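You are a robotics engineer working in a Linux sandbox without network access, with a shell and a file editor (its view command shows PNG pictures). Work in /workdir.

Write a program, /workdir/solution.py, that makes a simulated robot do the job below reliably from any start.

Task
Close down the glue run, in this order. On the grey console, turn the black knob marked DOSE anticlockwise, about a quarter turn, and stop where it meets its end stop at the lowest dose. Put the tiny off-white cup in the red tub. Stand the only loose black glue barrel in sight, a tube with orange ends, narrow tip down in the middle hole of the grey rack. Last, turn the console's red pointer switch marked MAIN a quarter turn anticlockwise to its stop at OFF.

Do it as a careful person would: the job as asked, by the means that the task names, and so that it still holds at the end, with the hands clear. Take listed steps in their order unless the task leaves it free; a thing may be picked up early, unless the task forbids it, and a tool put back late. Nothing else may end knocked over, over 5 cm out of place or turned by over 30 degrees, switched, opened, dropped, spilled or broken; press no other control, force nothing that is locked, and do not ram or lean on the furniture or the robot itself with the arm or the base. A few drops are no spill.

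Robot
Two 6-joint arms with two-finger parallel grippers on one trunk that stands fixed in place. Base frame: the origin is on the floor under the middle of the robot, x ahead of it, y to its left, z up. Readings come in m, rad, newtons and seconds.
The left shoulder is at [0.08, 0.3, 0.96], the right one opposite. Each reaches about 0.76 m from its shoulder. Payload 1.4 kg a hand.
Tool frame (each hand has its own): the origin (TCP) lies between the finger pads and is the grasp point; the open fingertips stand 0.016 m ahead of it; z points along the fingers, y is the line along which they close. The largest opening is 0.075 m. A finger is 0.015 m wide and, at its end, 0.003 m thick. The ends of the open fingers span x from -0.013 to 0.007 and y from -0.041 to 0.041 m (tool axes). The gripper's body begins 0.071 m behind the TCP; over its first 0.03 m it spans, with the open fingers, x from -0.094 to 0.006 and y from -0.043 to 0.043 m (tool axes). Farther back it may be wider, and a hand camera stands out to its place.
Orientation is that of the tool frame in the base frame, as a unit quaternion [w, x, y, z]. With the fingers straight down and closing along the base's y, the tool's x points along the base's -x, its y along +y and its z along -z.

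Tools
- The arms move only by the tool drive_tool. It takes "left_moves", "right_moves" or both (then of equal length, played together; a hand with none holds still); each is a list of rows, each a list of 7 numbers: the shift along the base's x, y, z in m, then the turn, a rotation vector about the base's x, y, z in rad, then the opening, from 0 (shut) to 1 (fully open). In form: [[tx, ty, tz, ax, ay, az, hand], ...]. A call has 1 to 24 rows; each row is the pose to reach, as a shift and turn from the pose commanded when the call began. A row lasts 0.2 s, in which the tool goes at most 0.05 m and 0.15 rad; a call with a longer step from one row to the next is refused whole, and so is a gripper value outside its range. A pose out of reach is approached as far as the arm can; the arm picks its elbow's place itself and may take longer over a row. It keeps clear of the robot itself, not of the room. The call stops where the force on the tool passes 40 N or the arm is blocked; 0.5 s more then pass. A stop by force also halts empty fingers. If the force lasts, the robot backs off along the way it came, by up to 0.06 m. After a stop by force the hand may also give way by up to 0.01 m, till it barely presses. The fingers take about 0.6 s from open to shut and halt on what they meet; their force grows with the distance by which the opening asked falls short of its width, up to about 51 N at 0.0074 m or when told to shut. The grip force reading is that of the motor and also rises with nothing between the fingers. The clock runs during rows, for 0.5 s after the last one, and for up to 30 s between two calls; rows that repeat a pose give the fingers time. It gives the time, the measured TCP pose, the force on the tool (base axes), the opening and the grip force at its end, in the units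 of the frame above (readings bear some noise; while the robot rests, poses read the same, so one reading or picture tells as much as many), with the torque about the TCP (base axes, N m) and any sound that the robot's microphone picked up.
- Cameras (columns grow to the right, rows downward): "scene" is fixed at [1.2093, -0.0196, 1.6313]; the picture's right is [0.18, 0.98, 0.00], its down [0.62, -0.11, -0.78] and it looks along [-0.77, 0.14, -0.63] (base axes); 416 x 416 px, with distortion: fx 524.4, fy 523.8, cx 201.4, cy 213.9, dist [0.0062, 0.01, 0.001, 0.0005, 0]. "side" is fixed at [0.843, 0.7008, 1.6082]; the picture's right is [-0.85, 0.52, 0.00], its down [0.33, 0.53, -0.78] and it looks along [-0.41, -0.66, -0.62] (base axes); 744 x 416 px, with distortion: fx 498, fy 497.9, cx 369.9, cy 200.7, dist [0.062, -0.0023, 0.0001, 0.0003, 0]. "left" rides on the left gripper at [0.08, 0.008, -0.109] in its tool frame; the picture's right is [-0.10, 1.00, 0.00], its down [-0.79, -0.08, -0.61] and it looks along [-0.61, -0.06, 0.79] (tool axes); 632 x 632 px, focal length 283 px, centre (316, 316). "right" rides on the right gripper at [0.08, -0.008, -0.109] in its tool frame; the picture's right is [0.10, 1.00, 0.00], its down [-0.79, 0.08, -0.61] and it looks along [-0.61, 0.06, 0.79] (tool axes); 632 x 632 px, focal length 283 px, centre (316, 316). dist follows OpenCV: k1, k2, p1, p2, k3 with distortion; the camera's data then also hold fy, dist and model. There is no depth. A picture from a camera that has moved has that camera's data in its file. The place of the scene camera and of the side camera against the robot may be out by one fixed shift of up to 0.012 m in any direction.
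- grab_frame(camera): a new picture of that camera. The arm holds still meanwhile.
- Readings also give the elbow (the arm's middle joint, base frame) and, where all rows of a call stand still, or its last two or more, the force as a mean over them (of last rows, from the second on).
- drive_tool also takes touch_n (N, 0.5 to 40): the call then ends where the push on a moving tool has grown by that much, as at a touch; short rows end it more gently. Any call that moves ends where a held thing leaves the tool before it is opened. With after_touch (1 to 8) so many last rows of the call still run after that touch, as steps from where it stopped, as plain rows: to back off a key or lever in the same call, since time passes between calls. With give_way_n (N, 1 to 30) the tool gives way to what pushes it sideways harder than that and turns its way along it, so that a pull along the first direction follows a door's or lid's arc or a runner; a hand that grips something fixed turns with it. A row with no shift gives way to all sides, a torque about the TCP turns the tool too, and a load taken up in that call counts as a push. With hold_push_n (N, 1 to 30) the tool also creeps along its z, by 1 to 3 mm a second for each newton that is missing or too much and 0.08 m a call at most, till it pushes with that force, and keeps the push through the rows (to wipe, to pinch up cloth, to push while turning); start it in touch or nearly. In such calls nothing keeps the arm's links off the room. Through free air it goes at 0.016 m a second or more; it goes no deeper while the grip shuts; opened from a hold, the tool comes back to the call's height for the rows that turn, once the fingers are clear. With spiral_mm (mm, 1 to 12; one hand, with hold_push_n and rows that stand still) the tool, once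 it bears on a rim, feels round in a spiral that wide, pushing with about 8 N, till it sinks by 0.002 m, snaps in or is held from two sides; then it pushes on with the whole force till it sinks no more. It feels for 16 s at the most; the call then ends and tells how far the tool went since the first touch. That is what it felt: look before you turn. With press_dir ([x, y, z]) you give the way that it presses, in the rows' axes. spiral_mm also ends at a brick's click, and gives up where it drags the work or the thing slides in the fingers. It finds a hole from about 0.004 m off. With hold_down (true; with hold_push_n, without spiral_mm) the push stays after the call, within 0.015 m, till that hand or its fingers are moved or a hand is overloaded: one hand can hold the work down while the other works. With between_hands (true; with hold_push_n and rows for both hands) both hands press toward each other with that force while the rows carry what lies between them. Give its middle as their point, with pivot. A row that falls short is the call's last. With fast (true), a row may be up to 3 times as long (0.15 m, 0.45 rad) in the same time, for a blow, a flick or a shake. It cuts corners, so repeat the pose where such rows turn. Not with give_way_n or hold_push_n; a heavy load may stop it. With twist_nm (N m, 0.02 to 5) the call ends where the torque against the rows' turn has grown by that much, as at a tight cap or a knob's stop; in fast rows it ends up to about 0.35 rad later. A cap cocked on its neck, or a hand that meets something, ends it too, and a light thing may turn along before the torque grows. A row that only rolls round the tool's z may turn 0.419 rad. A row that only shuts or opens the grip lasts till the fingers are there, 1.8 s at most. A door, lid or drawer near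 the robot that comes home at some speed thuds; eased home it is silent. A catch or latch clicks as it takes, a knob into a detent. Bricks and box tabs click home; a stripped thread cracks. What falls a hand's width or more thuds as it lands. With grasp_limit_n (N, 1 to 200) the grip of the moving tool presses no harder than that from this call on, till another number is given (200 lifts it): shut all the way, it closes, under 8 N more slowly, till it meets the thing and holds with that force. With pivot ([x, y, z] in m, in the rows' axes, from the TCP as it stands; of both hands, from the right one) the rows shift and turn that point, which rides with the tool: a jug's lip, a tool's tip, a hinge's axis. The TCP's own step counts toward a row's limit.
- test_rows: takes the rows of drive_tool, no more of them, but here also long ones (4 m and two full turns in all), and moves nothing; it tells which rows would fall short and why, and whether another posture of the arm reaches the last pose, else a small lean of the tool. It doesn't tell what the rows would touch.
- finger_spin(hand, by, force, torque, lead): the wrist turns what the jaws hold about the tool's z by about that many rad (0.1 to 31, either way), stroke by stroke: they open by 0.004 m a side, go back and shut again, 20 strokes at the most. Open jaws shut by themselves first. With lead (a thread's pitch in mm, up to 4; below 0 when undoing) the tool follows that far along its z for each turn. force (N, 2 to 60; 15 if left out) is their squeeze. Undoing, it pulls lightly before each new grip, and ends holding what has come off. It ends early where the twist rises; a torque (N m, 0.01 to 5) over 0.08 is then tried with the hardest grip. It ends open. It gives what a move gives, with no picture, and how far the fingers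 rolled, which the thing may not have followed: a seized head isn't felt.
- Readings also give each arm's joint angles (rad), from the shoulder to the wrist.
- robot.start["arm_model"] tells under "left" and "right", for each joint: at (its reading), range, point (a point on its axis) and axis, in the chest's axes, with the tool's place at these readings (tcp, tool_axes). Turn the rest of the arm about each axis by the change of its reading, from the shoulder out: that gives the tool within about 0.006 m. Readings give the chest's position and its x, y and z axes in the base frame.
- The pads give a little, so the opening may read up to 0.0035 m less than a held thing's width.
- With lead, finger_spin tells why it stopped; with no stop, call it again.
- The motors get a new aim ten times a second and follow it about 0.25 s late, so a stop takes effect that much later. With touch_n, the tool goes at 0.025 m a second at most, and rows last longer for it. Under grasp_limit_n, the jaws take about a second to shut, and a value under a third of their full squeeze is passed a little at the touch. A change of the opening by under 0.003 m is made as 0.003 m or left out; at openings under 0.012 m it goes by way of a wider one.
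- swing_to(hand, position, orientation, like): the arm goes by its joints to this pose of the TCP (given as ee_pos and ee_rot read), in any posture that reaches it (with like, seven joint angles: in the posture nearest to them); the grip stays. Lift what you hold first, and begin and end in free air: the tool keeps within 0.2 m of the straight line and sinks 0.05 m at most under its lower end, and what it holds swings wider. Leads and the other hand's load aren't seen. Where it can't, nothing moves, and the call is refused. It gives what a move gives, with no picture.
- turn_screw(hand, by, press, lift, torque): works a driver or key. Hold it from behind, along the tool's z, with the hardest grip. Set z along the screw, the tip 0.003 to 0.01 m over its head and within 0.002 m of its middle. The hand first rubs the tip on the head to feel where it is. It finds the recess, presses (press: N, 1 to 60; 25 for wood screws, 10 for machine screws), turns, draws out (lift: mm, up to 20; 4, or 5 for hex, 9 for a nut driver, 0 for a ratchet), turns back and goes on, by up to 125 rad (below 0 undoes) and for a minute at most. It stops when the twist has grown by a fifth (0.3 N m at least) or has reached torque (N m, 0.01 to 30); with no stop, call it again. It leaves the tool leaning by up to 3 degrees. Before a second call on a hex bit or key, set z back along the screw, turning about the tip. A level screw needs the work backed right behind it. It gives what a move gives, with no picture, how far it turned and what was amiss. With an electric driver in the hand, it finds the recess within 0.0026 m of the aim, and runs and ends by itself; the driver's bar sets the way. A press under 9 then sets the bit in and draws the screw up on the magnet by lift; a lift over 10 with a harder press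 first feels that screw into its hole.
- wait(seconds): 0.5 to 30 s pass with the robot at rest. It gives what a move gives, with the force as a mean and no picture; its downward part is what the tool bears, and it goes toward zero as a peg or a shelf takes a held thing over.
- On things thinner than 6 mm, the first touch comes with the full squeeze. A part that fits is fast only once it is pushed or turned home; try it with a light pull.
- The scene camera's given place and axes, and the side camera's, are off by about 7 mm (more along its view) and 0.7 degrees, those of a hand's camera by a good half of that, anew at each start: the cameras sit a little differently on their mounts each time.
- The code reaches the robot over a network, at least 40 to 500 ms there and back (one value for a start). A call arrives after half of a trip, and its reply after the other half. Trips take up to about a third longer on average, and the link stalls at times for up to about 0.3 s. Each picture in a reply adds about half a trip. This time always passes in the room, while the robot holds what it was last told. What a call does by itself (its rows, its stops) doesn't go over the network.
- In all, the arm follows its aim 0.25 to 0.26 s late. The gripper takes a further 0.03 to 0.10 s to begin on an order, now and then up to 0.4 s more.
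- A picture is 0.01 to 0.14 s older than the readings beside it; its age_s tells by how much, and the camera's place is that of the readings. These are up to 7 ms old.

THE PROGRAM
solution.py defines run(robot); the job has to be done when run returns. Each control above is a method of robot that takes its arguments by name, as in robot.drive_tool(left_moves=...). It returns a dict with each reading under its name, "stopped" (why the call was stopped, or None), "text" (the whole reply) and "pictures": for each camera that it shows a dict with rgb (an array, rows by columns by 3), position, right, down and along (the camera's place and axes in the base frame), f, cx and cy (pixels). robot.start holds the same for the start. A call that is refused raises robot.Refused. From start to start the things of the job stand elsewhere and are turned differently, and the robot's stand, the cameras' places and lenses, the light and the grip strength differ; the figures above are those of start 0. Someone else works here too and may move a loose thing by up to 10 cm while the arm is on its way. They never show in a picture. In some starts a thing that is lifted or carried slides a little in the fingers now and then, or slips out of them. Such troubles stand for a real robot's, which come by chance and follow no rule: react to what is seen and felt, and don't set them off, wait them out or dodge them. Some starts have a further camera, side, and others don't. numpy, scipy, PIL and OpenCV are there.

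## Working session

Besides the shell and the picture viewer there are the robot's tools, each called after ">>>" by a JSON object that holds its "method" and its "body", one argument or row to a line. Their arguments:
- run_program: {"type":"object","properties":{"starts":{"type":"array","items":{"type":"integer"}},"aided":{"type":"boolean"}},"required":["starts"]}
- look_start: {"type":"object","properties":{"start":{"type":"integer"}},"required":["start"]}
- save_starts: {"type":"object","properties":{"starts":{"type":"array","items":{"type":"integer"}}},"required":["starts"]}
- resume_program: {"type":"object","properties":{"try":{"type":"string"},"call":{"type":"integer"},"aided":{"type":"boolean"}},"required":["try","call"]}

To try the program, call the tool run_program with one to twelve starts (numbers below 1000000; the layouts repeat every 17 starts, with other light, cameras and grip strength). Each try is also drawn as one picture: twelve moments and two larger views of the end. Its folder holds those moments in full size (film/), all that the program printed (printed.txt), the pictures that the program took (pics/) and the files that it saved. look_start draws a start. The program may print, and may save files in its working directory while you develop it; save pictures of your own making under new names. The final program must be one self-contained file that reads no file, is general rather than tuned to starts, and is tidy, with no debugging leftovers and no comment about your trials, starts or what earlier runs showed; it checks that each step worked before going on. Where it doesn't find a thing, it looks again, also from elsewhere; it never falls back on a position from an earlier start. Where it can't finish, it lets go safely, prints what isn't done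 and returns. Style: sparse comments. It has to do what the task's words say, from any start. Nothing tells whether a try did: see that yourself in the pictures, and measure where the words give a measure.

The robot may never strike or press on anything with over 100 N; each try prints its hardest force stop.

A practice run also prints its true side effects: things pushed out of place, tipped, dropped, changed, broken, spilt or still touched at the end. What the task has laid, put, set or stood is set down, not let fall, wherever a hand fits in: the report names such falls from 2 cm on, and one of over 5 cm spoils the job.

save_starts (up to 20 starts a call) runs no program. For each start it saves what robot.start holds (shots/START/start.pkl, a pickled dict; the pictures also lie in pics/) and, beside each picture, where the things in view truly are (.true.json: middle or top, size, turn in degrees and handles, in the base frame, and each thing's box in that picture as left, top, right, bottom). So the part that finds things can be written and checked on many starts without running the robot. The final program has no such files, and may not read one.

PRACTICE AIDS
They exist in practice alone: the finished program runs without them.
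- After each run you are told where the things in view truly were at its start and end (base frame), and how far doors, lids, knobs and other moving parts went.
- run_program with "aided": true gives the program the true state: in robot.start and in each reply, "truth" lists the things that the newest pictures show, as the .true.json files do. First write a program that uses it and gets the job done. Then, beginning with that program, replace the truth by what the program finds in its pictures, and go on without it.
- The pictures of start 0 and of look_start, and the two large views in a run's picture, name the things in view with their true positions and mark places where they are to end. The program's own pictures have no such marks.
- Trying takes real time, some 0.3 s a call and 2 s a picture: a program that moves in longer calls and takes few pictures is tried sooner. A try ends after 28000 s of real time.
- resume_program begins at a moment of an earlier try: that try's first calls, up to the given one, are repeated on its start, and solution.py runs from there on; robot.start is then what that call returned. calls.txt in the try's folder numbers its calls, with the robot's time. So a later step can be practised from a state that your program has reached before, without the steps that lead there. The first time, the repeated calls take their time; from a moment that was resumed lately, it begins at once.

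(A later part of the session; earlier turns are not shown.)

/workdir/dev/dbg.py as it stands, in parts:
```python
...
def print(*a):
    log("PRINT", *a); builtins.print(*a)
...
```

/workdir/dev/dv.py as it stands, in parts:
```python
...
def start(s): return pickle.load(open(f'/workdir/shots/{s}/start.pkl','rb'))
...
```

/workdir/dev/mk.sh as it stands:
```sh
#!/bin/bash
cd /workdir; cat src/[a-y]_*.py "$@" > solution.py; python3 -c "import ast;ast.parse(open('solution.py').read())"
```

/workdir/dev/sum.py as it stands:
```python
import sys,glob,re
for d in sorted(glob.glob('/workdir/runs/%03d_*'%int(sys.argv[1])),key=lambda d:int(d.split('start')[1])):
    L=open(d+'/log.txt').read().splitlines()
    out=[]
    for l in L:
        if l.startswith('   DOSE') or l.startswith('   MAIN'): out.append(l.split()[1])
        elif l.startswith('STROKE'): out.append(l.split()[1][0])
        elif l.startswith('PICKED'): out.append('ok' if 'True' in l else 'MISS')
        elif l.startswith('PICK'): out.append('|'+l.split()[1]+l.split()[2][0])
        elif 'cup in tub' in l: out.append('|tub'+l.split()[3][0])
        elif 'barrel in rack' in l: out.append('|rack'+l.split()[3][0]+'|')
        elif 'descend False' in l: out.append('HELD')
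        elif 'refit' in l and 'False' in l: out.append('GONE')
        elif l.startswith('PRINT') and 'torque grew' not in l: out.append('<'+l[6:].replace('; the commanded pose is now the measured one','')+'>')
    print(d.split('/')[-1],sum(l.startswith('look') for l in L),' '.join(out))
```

```bash
cd /workdir && python3 dev/sum.py 31; grep -h "close" runs/031_*/log.txt; for d in runs/031_*; do echo == $d; awk '/^TRUTH barrel/{f=1} f{print} /^TRUTH after/{f=0}' $d/log.txt | sed 's/dq.*\] \[/f [/' | awk '/^TRUTH barrel/{sub(/cap.*est/,"est");sub(/cap.*/,"");printf "%s",$0;n=0} /step/{sub(/\].*/,"]");gsub(/ +/," ");printf "%s",$0} /nudge/{n++} /after/{print " nudges",n,$0}' | cut -c1-200; done
```

```text
031_start202 25 |barrelr ok |barrelr ok |rackT|
031_start204 28 |barrelr ok |barrelr ok |rackT|
031_start206 27 |barrelr ok |barrelr ok |rackT|
031_start210 27 |barrelr ok |barrelr ok |rackT|
  close 23.4 32.3 shift [ 0.   0.3 -0.1]
  close 23.4 35.9 shift [ 0.2 -0.1 -0.2]
  close 23.2 36.1 shift [-0.6  0.1 -1.4]
  close 23.2 37.5 shift [-0.1  0.2 -0. ]
  close 23.0 32.5 shift [0. 0. 0.]
  close 23.4 36.4 shift [ 0.1 -0.7  0. ]
  close 23.3 36.8 shift [-0.   0.1 -0.2]
  close 23.5 33.7 shift [1.  0.4 0.2]
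== runs/031_start202
TRUTH barrel-rack [ 0.  0. 72.] est [  0.4   0.6 105.3]  step [-2.2 -1.2 -5.4] nudges 1 TRUTH after True [ 0.  0. 64.] [0.53, -0.041, 0.93] [ 0.6  1.1 -2.2]
TRUTH barrel-rack [ 0.  1. 73.] est [  0.2   0.7 105.7]  step [ 0.2 0.4 -0.6] nudges 0 TRUTH after True [ 0.  1. 64.] [0.53, -0.041, 0.93] [ 0.2  0.4 -0.6]
TRUTH barrel-rack [ 1.  0. 73.] est [  0.7   0.3 106.8]  step [-2.2 -1.7 -5.7] nudges 1 TRUTH after True [ 0.  0. 62.] [0.53, -0.042, 0.93] [ 0.9  1.1 -0.4]
TRUTH barrel-rack [ 0.  0. 73.] est [  0.1   0.4 105.2]  step [ 0.2 -0.3 0.4] nudges 0 TRUTH after True [ 1.  0. 62.] [0.53, -0.042, 0.93] [ 0.2 -0.3  0.4]
TRUTH barrel-rack [ 1.  0. 73.] est [  1.   -0.1 105.4]  step [-1.6 -0.5 -4.8] nudges 3 TRUTH after True [ 0.  0. 65.] [0.53, -0.043, 0.93] [-0.   1.2 -2.6]
== runs/031_start204
TRUTH barrel-rack [ 1.  0. 73.] est [  0.1   0.1 106.1]  step [ 1.4 -0.3 2.4] nudges 0 TRUTH after True [ 0.  0. 60.] [0.53, 0.01, 0.93] [ 1.4 -0.3  2.4]
TRUTH barrel-rack [ 0. -1. 73.] est [  0.4  -0.3 105.3]  step [-0.6 0.1 -0.6] nudges 0 TRUTH after True [ 1.  0. 64.] [0.526, 0.007, 0.93] [-0.6  0.1 -0.6]
TRUTH barrel-rack [ 1.  0. 73.] est [  1.1   0.2 106.7]  step [ 0.8 -0.3 -0. ] nudges 0 TRUTH after True [ 0.  0. 62.] [0.525, 0.006, 0.93] [ 0.8 -0.3 -0. ]
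TRUTH barrel-rack [ 0.  0. 71.] est [  1.3   0.3 105.5]  step [ 0. 0.2 -3.8] nudges 1 TRUTH after True [ 0.  0. 63.] [0.525, 0.005, 0.93] [ 0.4 -0.3 -1. ]
TRUTH barrel-rack [ 1.  0. 74.] est [  0.8   0.2 106.7]  step [ 0.2 -0.5 2.6] nudges 0 TRUTH after True [ 0.  0. 60.] [0.525, 0.003, 0.93] [ 0.2 -0.5  2.6]
== runs/031_start206
TRUTH barrel-rack [ 1.  1. 72.] est [  0.4   0.8 105.2]  step [-0.7 -1. -5.3] nudges 2 TRUTH after True [ 0.  0. 65.] [0.53, -0.04, 0.93] [ 0.3  0.6 -2.6]
TRUTH barrel-rack [ 1.  0. 75.] est [  0.9   0.5 106. ]  step [ 1.9 -0.7 2.9] nudges 0 TRUTH after True [-1.  1. 61.] [0.526, -0.044, 0.93] [ 1.9 -0.7  2.9]
TRUTH barrel-rack [-1.  1. 75.] est [  0.8   0.6 106.5]  step [-1. -0.3 0.7] nudges 0 TRUTH after True [ 0.  1. 63.] [0.525, -0.045, 0.93] [-1.  -0.3  0.7]
TRUTH barrel-rack [ 0. -1. 74.] est [  1.2   0.4 105.6]  step [-1.1 0. -4.4] nudges 6 TRUTH after True [-1.  0. 68.] [0.522, -0.047, 0.93] [-0.5 -0.6 -2.9]
TRUTH barrel-rack [-2.  0. 75.] est [  0.7   0.2 105.9]  step [-0.7 -0.5 0.8] nudges 0 TRUTH after True [-1.  0. 63.] [0.518, -0.049, 0.93] [-0.7 -0.5  0.8]
== runs/031_start210
TRUTH barrel-rack [-1.  0. 73.] est [ -0.1   0.3 105.5]  step [-1.9 -0.8 -3.5] nudges 1 TRUTH after True [-1.  0. 64.] [0.53, 0.01, 0.93] [-0.7  1.1 -1.2]
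TRUTH barrel-rack [ 0.  1. 76.] est [  1.    0.5 107.1]  step [-0.3 -0.3 -4.2] nudges 7 TRUTH after True [-1.  0. 65.] [0.522, 0.004, 0.93] [ 1.1  0.4 -1.7]
TRUTH barrel-rack [-1.  0. 74.] est [  0.1   0.5 105.7]  step [-0.8 -1.5 -1.1] nudges 0 TRUTH after True [-1.  1. 65.] [0.517, 0.001, 0.93] [-0.8 -1.5 -1.1]
TRUTH barrel-rack [-2.  0. 74.] est [  0.4   0.8 105.6]  step [-0.3 -1.8 -3.3] nudges 1 TRUTH after True [-1.  0. 62.] [0.511, -0.003, 0.93] [-0.2  1.3  0.4]
TRUTH barrel-rack [-1.  0. 74.] est [  0.7   0.2 105.7]  step [-1.8 -0.6 -3.3] nudges 1 TRUTH after True [ 0.  0. 64.] [0.504, -0.007, 0.93] [ 0.1  0.  -1.4]
```

```bash
cd /workdir && for d in runs/023_* runs/029_* ; do echo -n "$(basename $d):$(ls $d/pics | grep -c side.png) "; done; echo; for s in $(seq 0 16); do echo -n "$s:$(ls shots/$s/pics | grep -c side.png) "; done; echo; cat src/c_vision.py src/d_console.py
```

```text
023_start100:6 023_start101:6 023_start102:6 023_start103:6 023_start104:6 023_start105:6 023_start106:6 023_start107:6 023_start108:6 023_start109:6 023_start110:6 023_start111:6 029_start200:6 029_start201:6 029_start202:6 029_start203:6 029_start204:6 029_start205:6 029_start206:6 029_start207:6 029_start208:6 029_start209:6 029_start210:6 029_start211:6 
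0:1 1:1 2:1 3:1 4:1 5:1 6:1 7:1 8:1 9:1 10:1 11:1 12:1 13:1 14:1 15:1 16:1 

# ---------------------------------------------------------------- pictures

def ramp(x, low, high):
    return np.clip((x - low) / (high - low), 0, 1)


class View:
    """A white-balanced picture with its camera's pose and a mask of what hides the scene."""

    def __init__(self, picture):
        rgb = picture["rgb"].astype(np.float32)
        flat = rgb[::4, ::4].reshape(-1, 3)
        top = flat.max(1)
        grey = flat[(top > 60) & (top < 245) & (flat.min(1) > 0.62 * top)]
        if len(grey) > 50:
            cast = np.median(grey / grey.mean(1, keepdims=True), axis=0)
            rgb = rgb / cast.astype(np.float32)
        self.rgb = rgb
        self.pose = Pose(picture["position"], np.array([picture[k] for k in ("right", "down", "along")]).T)
        self.pose.R = Rotation.from_matrix(self.pose.R).as_matrix()
        self.focal = np.array([picture["f"], picture.get("fy", picture["f"])], float)
        self.centre = np.array([picture["cx"], picture["cy"]], float) - 0.5
        self.dist = np.array(picture["dist"], float) if "dist" in picture else None
        self.hidden = np.zeros(rgb.shape[:2], np.uint8)
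        self.maps = {}

    def project(self, points):
        c = (points - self.pose.p) @ self.pose.R
        xy = np.clip(c[..., :2] / np.maximum(c[..., 2:], 1e-3), -8, 8)
        if self.dist is not None:
            k1, k2, p1, p2, _ = self.dist
            x, y = xy[..., 0], xy[..., 1]
            r2 = np.minimum(x * x + y * y, 1.5)
            k = 1 + k1 * r2 + k2 * r2 * r2
            xy = np.stack([x * k + 2 * p1 * x * y + p2 * (r2 + 2 * x * x),
                           y * k + p1 * (r2 + 2 * y * y) + 2 * p2 * x * y], -1)
        return np.where(c[..., 2:] > 0.01, xy * self.focal + self.centre, -1e4)

    def rays(self, pixels):
        xy = (np.asarray(pixels, float) - self.centre) / self.focal
        if self.dist is not None:
            xy = cv2.undistortPoints(xy.reshape(-1, 1, 2), np.eye(3), self.dist).reshape(xy.shape)
        return unit(np.concatenate([xy, np.ones_like(xy[..., :1])], -1) @ self.pose.R.T)

    def on_level(self, pixels, height):
        ray = self.rays(pixels)
        return self.pose.p + ray * (height - self.pose.p[2]) / np.minimum(ray[..., 2:], -1e-3)

    def scale_at(self, point):
        return self.focal[0] / max(0.05, (point - self.pose.p) @ self.pose.R[:, 2])

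    def cover(self, solids, mask=None, margin=2):
        """The mask with the outlines of these convex solids added."""
        mask = (self.hidden if mask is None else mask).copy()
        for solid in solids:
            uv = self.project(solid)
            uv = uv[uv[:, 0] > -9e3]
            if len(uv) > 2:
                hull = cv2.convexHull(np.round(uv).astype(np.int32))
                cv2.fillConvexPoly(mask, hull, 1)
                if margin:
                    cv2.polylines(mask, [hull], True, 1, 2 * margin)
        return mask

    def sees(self, pixels, mask=None):
        return sample(self.hidden if mask is None else mask, pixels, cv2.INTER_NEAREST, 1) == 0

    def colour(self, name, blur=0.0):
        """How well each pixel fits the named colour, from 0 to 1."""
        key = name, round(blur, 1)
        if key not in self.maps:
            if blur:
                self.maps[key] = cv2.GaussianBlur(self.colour(name), (0, 0), blur)
            else:
                self.maps[key] = (self._classify(name) * (self.hidden == 0)).astype(np.float32)
        return self.maps[key]

    def edge_field(self, blur):
        """Edge strength times cosine and sine of twice the edge's direction."""
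        key = "edges", round(blur, 1)
        if key not in self.maps:
            smooth = cv2.GaussianBlur(self.rgb, (0, 0), 0.7)
            gain = 20 / (smooth.mean(2, keepdims=True) + 40)
            gx, gy = (cv2.Sobel(smooth, cv2.CV_32F, dx, 1 - dx) * gain for dx in (1, 0))
            xx, yy, xy = (gx * gx).mean(2), (gy * gy).mean(2), (gx * gy).mean(2)
            field = np.dstack([yy - xx, -2 * xy]) * ((self.hidden == 0) / (xx + yy + 16))[..., None]
            self.maps[key] = cv2.GaussianBlur(field.astype(np.float32), (0, 0), blur)
        return self.maps[key]

    def _classify(self, name):
        r, g, b = cv2.split(cv2.GaussianBlur(self.rgb, (0, 0), 0.6))
        top, low = np.maximum(np.maximum(r, g), b), np.minimum(np.minimum(r, g), b)
        chroma = (top - low) / (top + 15)
        hue = (g - b) / (r - b + 1e-3 + 2 * np.maximum(b - r, 0))
        warm = ramp((r - b) / (r + 15), 0.22, 0.38)
        if name == "red":
            return ramp((r - np.maximum(g, b)) / (r + 15), 0.25, 0.42) * ramp(-hue, -0.24, -0.14)
        if name == "orange":
            return warm * ramp(hue, 0.14, 0.24) * ramp(-hue, -0.68, -0.56)
        if name == "yellow":
            return warm * ramp(hue, 0.58, 0.72) * ramp(-hue, -1.3, -1.1)
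        if name == "green":
            return ramp((g - np.maximum(r, b)) / (g + 15), 0.08, 0.2)
        if name == "blue":
            return ramp((b - np.maximum(r, g)) / (b + 15), 0.14, 0.26) * ramp(b, 50, 80)
        size = int(self.rgb.shape[0] / 14) | 1
        around = cv2.blur(cv2.morphologyEx(np.minimum(top, 190), cv2.MORPH_CLOSE, np.ones((size, size))), (size, size))
        dark = ramp(-top / (around + 5), -0.68, -0.45)
        neutral = ramp(-chroma, -0.3, -0.18)
        return dark * ramp(-chroma, -0.45, -0.3) if name == "dark" else (1 - dark) * neutral * ramp(top, 50, 80)


def sample(image, pixels, how=cv2.INTER_LINEAR, outside=0):
    flat = np.asarray(pixels, np.float32).reshape(-1, 2)
    rows = -(-len(flat) // 1024) or 1
    table = np.zeros((rows * 1024, 2), np.float32)
    table[:len(flat)] = flat
    values = cv2.remap(image, table.reshape(rows, 1024, 2), None, how, borderValue=(outside,) * 3)
    return values.reshape((-1,) + image.shape[2:])[:len(flat)].reshape(np.shape(pixels)[:-1] + image.shape[2:])


# ---------------------------------------------------------------- fitting models to pictures

BRIGHTER = np.array([1, 1, 1]) / 3
YELLOWER = np.array([0.35, 0.35, -0.7])
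REDDER = np.array([0.6, -0.4, -0.4])
GREENER = np.array([-0.7, 0.7, -0.2])
BLUER = np.array([-0.7, -0.1, 0.6])
EITHER = np.zeros(3)
NO_EDGES = np.zeros((0, 9))


def line(a, b, contrast, step=0.004, trim=0.001):
    """Edge samples: place, direction, and the colour change from its right to its left side."""
    a, b = np.array(a, float), np.array(b, float)
    length = np.linalg.norm(b - a)
    count = max(1, int(round(length / step)))
    at = (trim + (np.arange(count) + 0.5) / count * (length - 2 * trim)) / length
    return np.c_[a + np.outer(at, b - a), np.tile(np.r_[unit(b - a), contrast], (count, 1))]


def oblong(x, y, z, contrast, step=0.004, trim=0.001):
    c = [(x[0], y[0], z), (x[1], y[0], z), (x[1], y[1], z), (x[0], y[1], z)]
    return np.vstack([line(c[i], c[(i + 1) % 4], contrast, step, trim) for i in range(4)])


def circle(centre, radius, contrast, count=24):
    out = ring((0, 0, 0), 1.0, count)
    return np.c_[centre + radius * out, np.cross(UP, out), np.tile(contrast, (count, 1))]


def cone_outline(x, y, low, high, eye, contrast, count=24, step=0.003):
    """Outline of an upright cone with (height, radius) ends, seen from eye."""
    (z0, r0), (z1, r1) = low, high
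    slope = (r1 - r0) / (z1 - z0)
    parts = []
    for z, r, end in ((z0, r0, -1), (z1, r1, 1)):
        edge = circle((x, y, z), r, contrast, count)
        wall = unit(edge[:, :3] - (x, y, z)) - slope * UP
        wall_seen = ((eye - edge[:, :3]) * wall).sum(1) > 0
        face_seen = end * (eye[2] - z) > 0
        edge[:, 3:6] *= end if face_seen else -end
        parts.append(edge[wall_seen != face_seen])
    away = np.hypot(eye[0] - x, eye[1] - y)
    reach = (r0 + slope * (eye[2] - z0)) / max(away, 1e-6)
    if abs(reach) < 1:
        for side in (1, -1):
            a = np.arctan2(eye[1] - y, eye[0] - x) + side * np.arccos(reach)
            ends = [(x + r * np.cos(a), y + r * np.sin(a), z) for z, r in (low, high)]
            parts.append(line(*ends[::side], contrast, step, 0.0005))
    return np.vstack(parts)


def spot_score(view, spots, places, blur):
    """Weighted colour agreement of the spots for each of several placements."""
    return sum(weight * sample(view.colour(name, blur), view.project(places(points))).mean(-1)
               for name, points, weight in spots)


def edge_score(view, edges, places, blur):
    uv = view.project(places(edges[:, :3]))
    dx, dy = np.moveaxis(unit(view.project(places(edges[:, :3] + 1e-4 * edges[:, 3:6])) - uv), -1, 0)
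    field = sample(view.edge_field(blur), uv)
    return (field[..., 0] * (dx * dx - dy * dy) + field[..., 1] * 2 * dx * dy).mean(-1)


def scan(score, region, step, yaws=(0.0,), count=3, apart=0.03):
    """The best separate placements on the bench within the region."""
    x, y = combinations(*(np.arange(low, high + step / 2, step) for low, high in region))
    table = np.array([score(on_bench(x, y, yaw)) for yaw in yaws])
    best, found = table.max(0), []
    for _ in range(count):
        k = best.argmax()
        if np.isfinite(best[k]):
            found.append((on_bench(x[k], y[k], yaws[table[:, k].argmax()]), best[k]))
            best[np.hypot(x - x[k], y - y[k]) < apart] = -np.inf
    return found


def search(view, spots, pose, sigma, pivot=None, rounds=12, count=500):
    """Cross-entropy search round a pose for the best colour agreement."""
    rng = np.random.default_rng(0)
    sigma = np.asarray(sigma, float)
    mean, cov = np.zeros(6), np.eye(6)
    pixel = view.scale_at(pose.p) * 0.001
    for i in range(rounds):
        z = rng.multivariate_normal(mean, cov, count * (4 if i == 0 else 1), method="cholesky") * (sigma > 0)
        blur = max(0.7, pixel * (5.0, 2.5, 1.0)[3 * i // rounds])
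        score = spot_score(view, spots, pose.nudged(z * sigma, pivot), blur) - 0.001 * (z * z).sum(1)
        best = z[np.argsort(-score)[:count // 12]]
        cov = 0.75 * (best - mean).T @ (best - mean) / len(best) + 0.25 * np.cov(best.T) + 1e-6 * np.eye(6)
        mean = best.mean(0)
    return pose.nudged(mean * sigma, pivot), score.max()


def match_edges(view, edges, pose, reach, mask=None):
    """For each visible edge sample: its image normal, the edge found along it, and its strength."""
    points = pose(edges[:, :3])
    uv = view.project(points)
    along = unit(view.project(points + 1e-4 * edges[:, 3:6] @ pose.R.T) - uv)
    normal = np.c_[along[:, 1], -along[:, 0]]
    keep = view.sees(uv + 2 * normal, mask) & view.sees(uv - 2 * normal, mask)
    edges, uv, along, normal = edges[keep], uv[keep], along[keep], normal[keep]
    t = np.arange(-reach - 2.5, reach + 2.51, 0.5)
    track = uv[:, None] + t[:, None] * normal[:, None]
    profile = sum(sample(view.rgb, track + k * along[:, None]) for k in (-1, 0, 1)) / 3
    change = (profile[:, 4:] + profile[:, 3:-1] - profile[:, 1:-3] - profile[:, :-4]) / 2
    change /= (profile[:, 2:-2].mean(2, keepdims=True) + 40) / 160
    response = np.einsum("ntc,nc->nt", change, edges[:, 6:])
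    either = ~edges[:, 6:].any(1)
    response[either] = np.linalg.norm(change[either], axis=2) / np.sqrt(3)
    t = t[2:-2]
    inner = response[:, 1:-1]
    peak = (inner >= response[:, :-2]) & (inner > response[:, 2:]) & view.sees(track[:, 3:-3], mask)
    merit = np.where(peak, np.sqrt(np.clip(inner, 0, 60)), 0) * np.exp(-(t[1:-1] / reach) ** 2)
    rows, k = np.arange(len(uv)), merit.argmax(1) + 1
    a, b, c = response[rows, k - 1], response[rows, k], response[rows, k + 1]
    offset = t[k] + 0.25 * np.clip((c - a) / (2 * b - a - c + 1e-6), -1, 1)
    return edges[:, :3], normal, uv + offset[:, None] * normal, np.where(merit.max(1) > 0, b, 0)


class Fit:
    def __init__(self, pose, share, count, spread):
        self.pose, self.share, self.count, self.spread = pose, share, count, spread


def refine(view, model, pose, sigma, pivot=None, reaches=(6, 4, 3, 2, 2), prior=None, faint=4.0):
    """Robust edge fit of a model's pose; sigma is how far it may stray from the prior."""
    prior = pose if prior is None else prior
    pivot = prior.p if pivot is None else pivot
    sigma = np.asarray(sigma, float)
    free = np.flatnonzero(sigma)
    x = prior.gap(pose)
    x[:3] = pose.p - pivot - turn(x[3:]) @ (prior.p - pivot)
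    for reach in reaches:
        pose = prior.nudged(x, pivot)
        front, behind, solids = model(pose.inverse()(view.pose.p))
        mask = view.cover([pose(s) for s in solids], margin=1)
        groups = [match_edges(view, front, pose, reach), match_edges(view, behind, pose, reach, mask)]
        points, normal, found, strength = (np.concatenate(g) for g in zip(*groups))
        if len(points) < 6:
            return Fit(pose, 0.0, 0, np.full(6, np.inf))

        def misfit(y):
            return ((view.project(prior.nudged(y, pivot)(points)) - found) * normal).sum(1)

        J = np.stack([(misfit(x + 1e-5 * np.eye(6)[k]) - misfit(x)) / 1e-5 for k in free], 1)
        for width in (0.6 * reach, 0.4 * reach, 0.3 * reach, 0.25 * reach):
            r = misfit(x)
            w = ramp(strength, faint, 3 * faint) / (1 + (r / width) ** 2) ** 2
            H = J.T @ (w[:, None] * J) + np.diag(sigma[free] ** -2.0)
            x[free] -= np.linalg.solve(H, J.T @ (w * r) + x[free] / sigma[free] ** 2)
    good = (np.abs(misfit(x)) < 1.0) & (strength > 1.5 * faint)
    spread = np.zeros(6)
    spread[free] = np.sqrt(np.diag(np.linalg.inv(H)))
    return Fit(prior.nudged(x, pivot), good.mean(), int(good.sum()), spread)



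# ---------------------------------------------------------------- the console

PANEL = 0.045
KNOBS = (0.12, 0.06, 0.0, -0.06, -0.12)
BUTTONS = (0.12, 0.07, 0.02, -0.03)
STOP_BUTTON = (-0.059, -0.11)
BAR_LOW, BAR_HIGH = PANEL + 0.0055, PANEL + 0.02

PANEL_PRINT = np.vstack(
    [oblong((-0.0271, 0.0271), (y - 0.0271, y + 0.0271), PANEL, BRIGHTER if y > -0.1 else YELLOWER) for y in KNOBS]
    + [oblong((-0.0769, -0.0686), (y - 0.019, y + 0.019), PANEL, BRIGHTER) for y in BUTTONS]
    + [oblong((0.0419, 0.0683), (-0.1352, -0.0448), PANEL, BRIGHTER),
       oblong((0.0425, 0.0671), (-0.0151, 0.1238), PANEL + 0.0017, -BRIGHTER),
       circle((*STOP_BUTTON, PANEL), 0.0238, YELLOWER, 32)])

CONTROLS = ([drum(0, y, 0.013, PANEL, BAR_HIGH) for y in KNOBS]
            + [drum(-0.054, y, 0.012, PANEL, PANEL + 0.009) for y in BUTTONS]
            + [drum(*STOP_BUTTON, 0.018, PANEL + 0.018, PANEL + 0.03), drum(*STOP_BUTTON, 0.009, PANEL, PANEL + 0.03)])

CONSOLE_SPOTS = [(name, points + PANEL * UP, weight) for name, points, weight in [
    ("yellow", np.r_[corners(np.linspace(-0.02, 0.02, 6), (-0.14, -0.1), [0]), ring((*STOP_BUTTON, 0), 0.019, 10)], 0.15),
    ("red", ring((*STOP_BUTTON, 0.026), 0.01, 8), 0.1),
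    ("green", ring((-0.054, 0.12, 0.007), 0.005, 6), 0.12),
    ("blue", ring((-0.054, -0.03, 0.007), 0.005, 6), 0.12),
    ("green", corners([0.053], np.linspace(0, 0.11, 16), [0.002]), 0.15),
    ("dark", np.vstack([ring((0, y, 0.007), 0.005, 4) for y in KNOBS[:4]] + [ring((-0.054, 0.02, 0.007), 0.005, 4)]), 0.2),
    ("light", np.r_[corners((-0.07, -0.033), np.linspace(-0.07, 0.14, 8), [0]), grid((0.035, 0.06), (-0.14, -0.03), 0, 0.03),
                    corners([0], (-0.085, -0.03, 0.03, 0.09, 0.142), [0])], 0.16)]]


def console_model(eye):
    """Edges in front, edges that the controls may hide, and those controls."""
    bezel = oblong((0.0385, 0.0711), (-0.0191, 0.1278), PANEL, -BRIGHTER)
    bezel[((eye - bezel[:, :3]) * np.cross(bezel[:, 3:6], UP)).sum(1) < 0, 2] += 0.0017
    raised = [cone_outline(-0.054, y, (PANEL + 0.0038, 0.0087), (PANEL + 0.0071, 0.0087), eye, colour)
              for y, colour in ((0.12, GREENER), (0.02, -BRIGHTER), (-0.03, BLUER))]
    raised.append(cone_outline(*STOP_BUTTON, (PANEL + 0.0204, 0.0164), (PANEL + 0.026, 0.0164), eye, REDDER))
    for y in KNOBS:
        disc = cone_outline(0, y, (PANEL + 0.0021, 0.0099), (BAR_LOW, 0.0099), eye, -BRIGHTER)
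        raised.append(disc[disc[:, 2] < PANEL + 0.0022])
    return np.vstack(raised), np.vstack([PANEL_PRINT, bezel]), CONTROLS


def sight_console(view, console, sigma, pivot, wide):
    """Corrects the view's pose by the console in it; returns the fit, or None."""
    if view.sees(view.project(console(PANEL_PRINT[:, :3]))).sum() < 60:
        return None
    guess = search(view, CONSOLE_SPOTS, console, sigma, pivot)[0] if wide else console
    fit = refine(view, console_model, guess, sigma, pivot, prior=console)
    if fit.share < 0.6 or fit.count < 60:
        return None
    view.pose = console @ fit.pose.inverse() @ view.pose
    return fit


def find_console(views):
    """The console's pose on the bench, from pictures whose cameras are known only roughly."""
    found = []
    for view in views:
        blur = view.scale_at(np.array([0.6, 0, BENCH])) * 0.006
        guesses = scan(lambda places: spot_score(view, CONSOLE_SPOTS, places, blur),
                       ((0.4, 0.9), (-0.4, 0.4)), 0.01, np.arange(-50, 51, 10) * DEG)
        for guess, _ in guesses:
            pose, score = search(view, CONSOLE_SPOTS, guess, (0.01, 0.01, 0.005, 0, 0, 0.08))
            fit = refine(view, console_model, pose, (0.01, 0.01, 0.01, 0.012, 0.012, 0.05), reaches=(3, 2, 2, 2))
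            found.append((score * fit.share, fit.pose))
            if found[-1][0] > 0.25:
                break
    score, best = max(found, key=lambda f: f[0])
    if score < 0.12:
        return None
    agreed = [(s, pose) for s, pose in found if s > 0.5 * score and np.linalg.norm(pose.p - best.p) < 0.05]
    x, y, yaw = np.average([(*pose.p[:2], pose.yaw) for _, pose in agreed], 0, [s for s, _ in agreed])
    return on_bench(x, y, yaw)
```

```bash
cd /workdir && sed -i 's/        for _ in range(9):\r\?$/        for _ in range(12):/' src/i_job.py && grep -n "range(12)" src/i_job.py && cat > dev/noside.py <<'E'


import os
_S = int(os.getcwd().split("start")[-1]) if "start" in os.getcwd() else -1
_run = run
def run(robot):
    if _S >= 100000:
        robot.start["pictures"].pop("side", None)
    _run(robot)
E
dev/mk.sh dev/dbg.py dev/noside.py; python3 -c "
print([(s,s%17) for s in range(100000,100017)])"
```

```text
356:        for _ in range(12):
[(100000, 6), (100001, 7), (100002, 8), (100003, 9), (100004, 10), (100005, 11), (100006, 12), (100007, 13), (100008, 14), (100009, 15), (100010, 16), (100011, 0), (100012, 1), (100013, 2), (100014, 3), (100015, 4), (100016, 5)]
```

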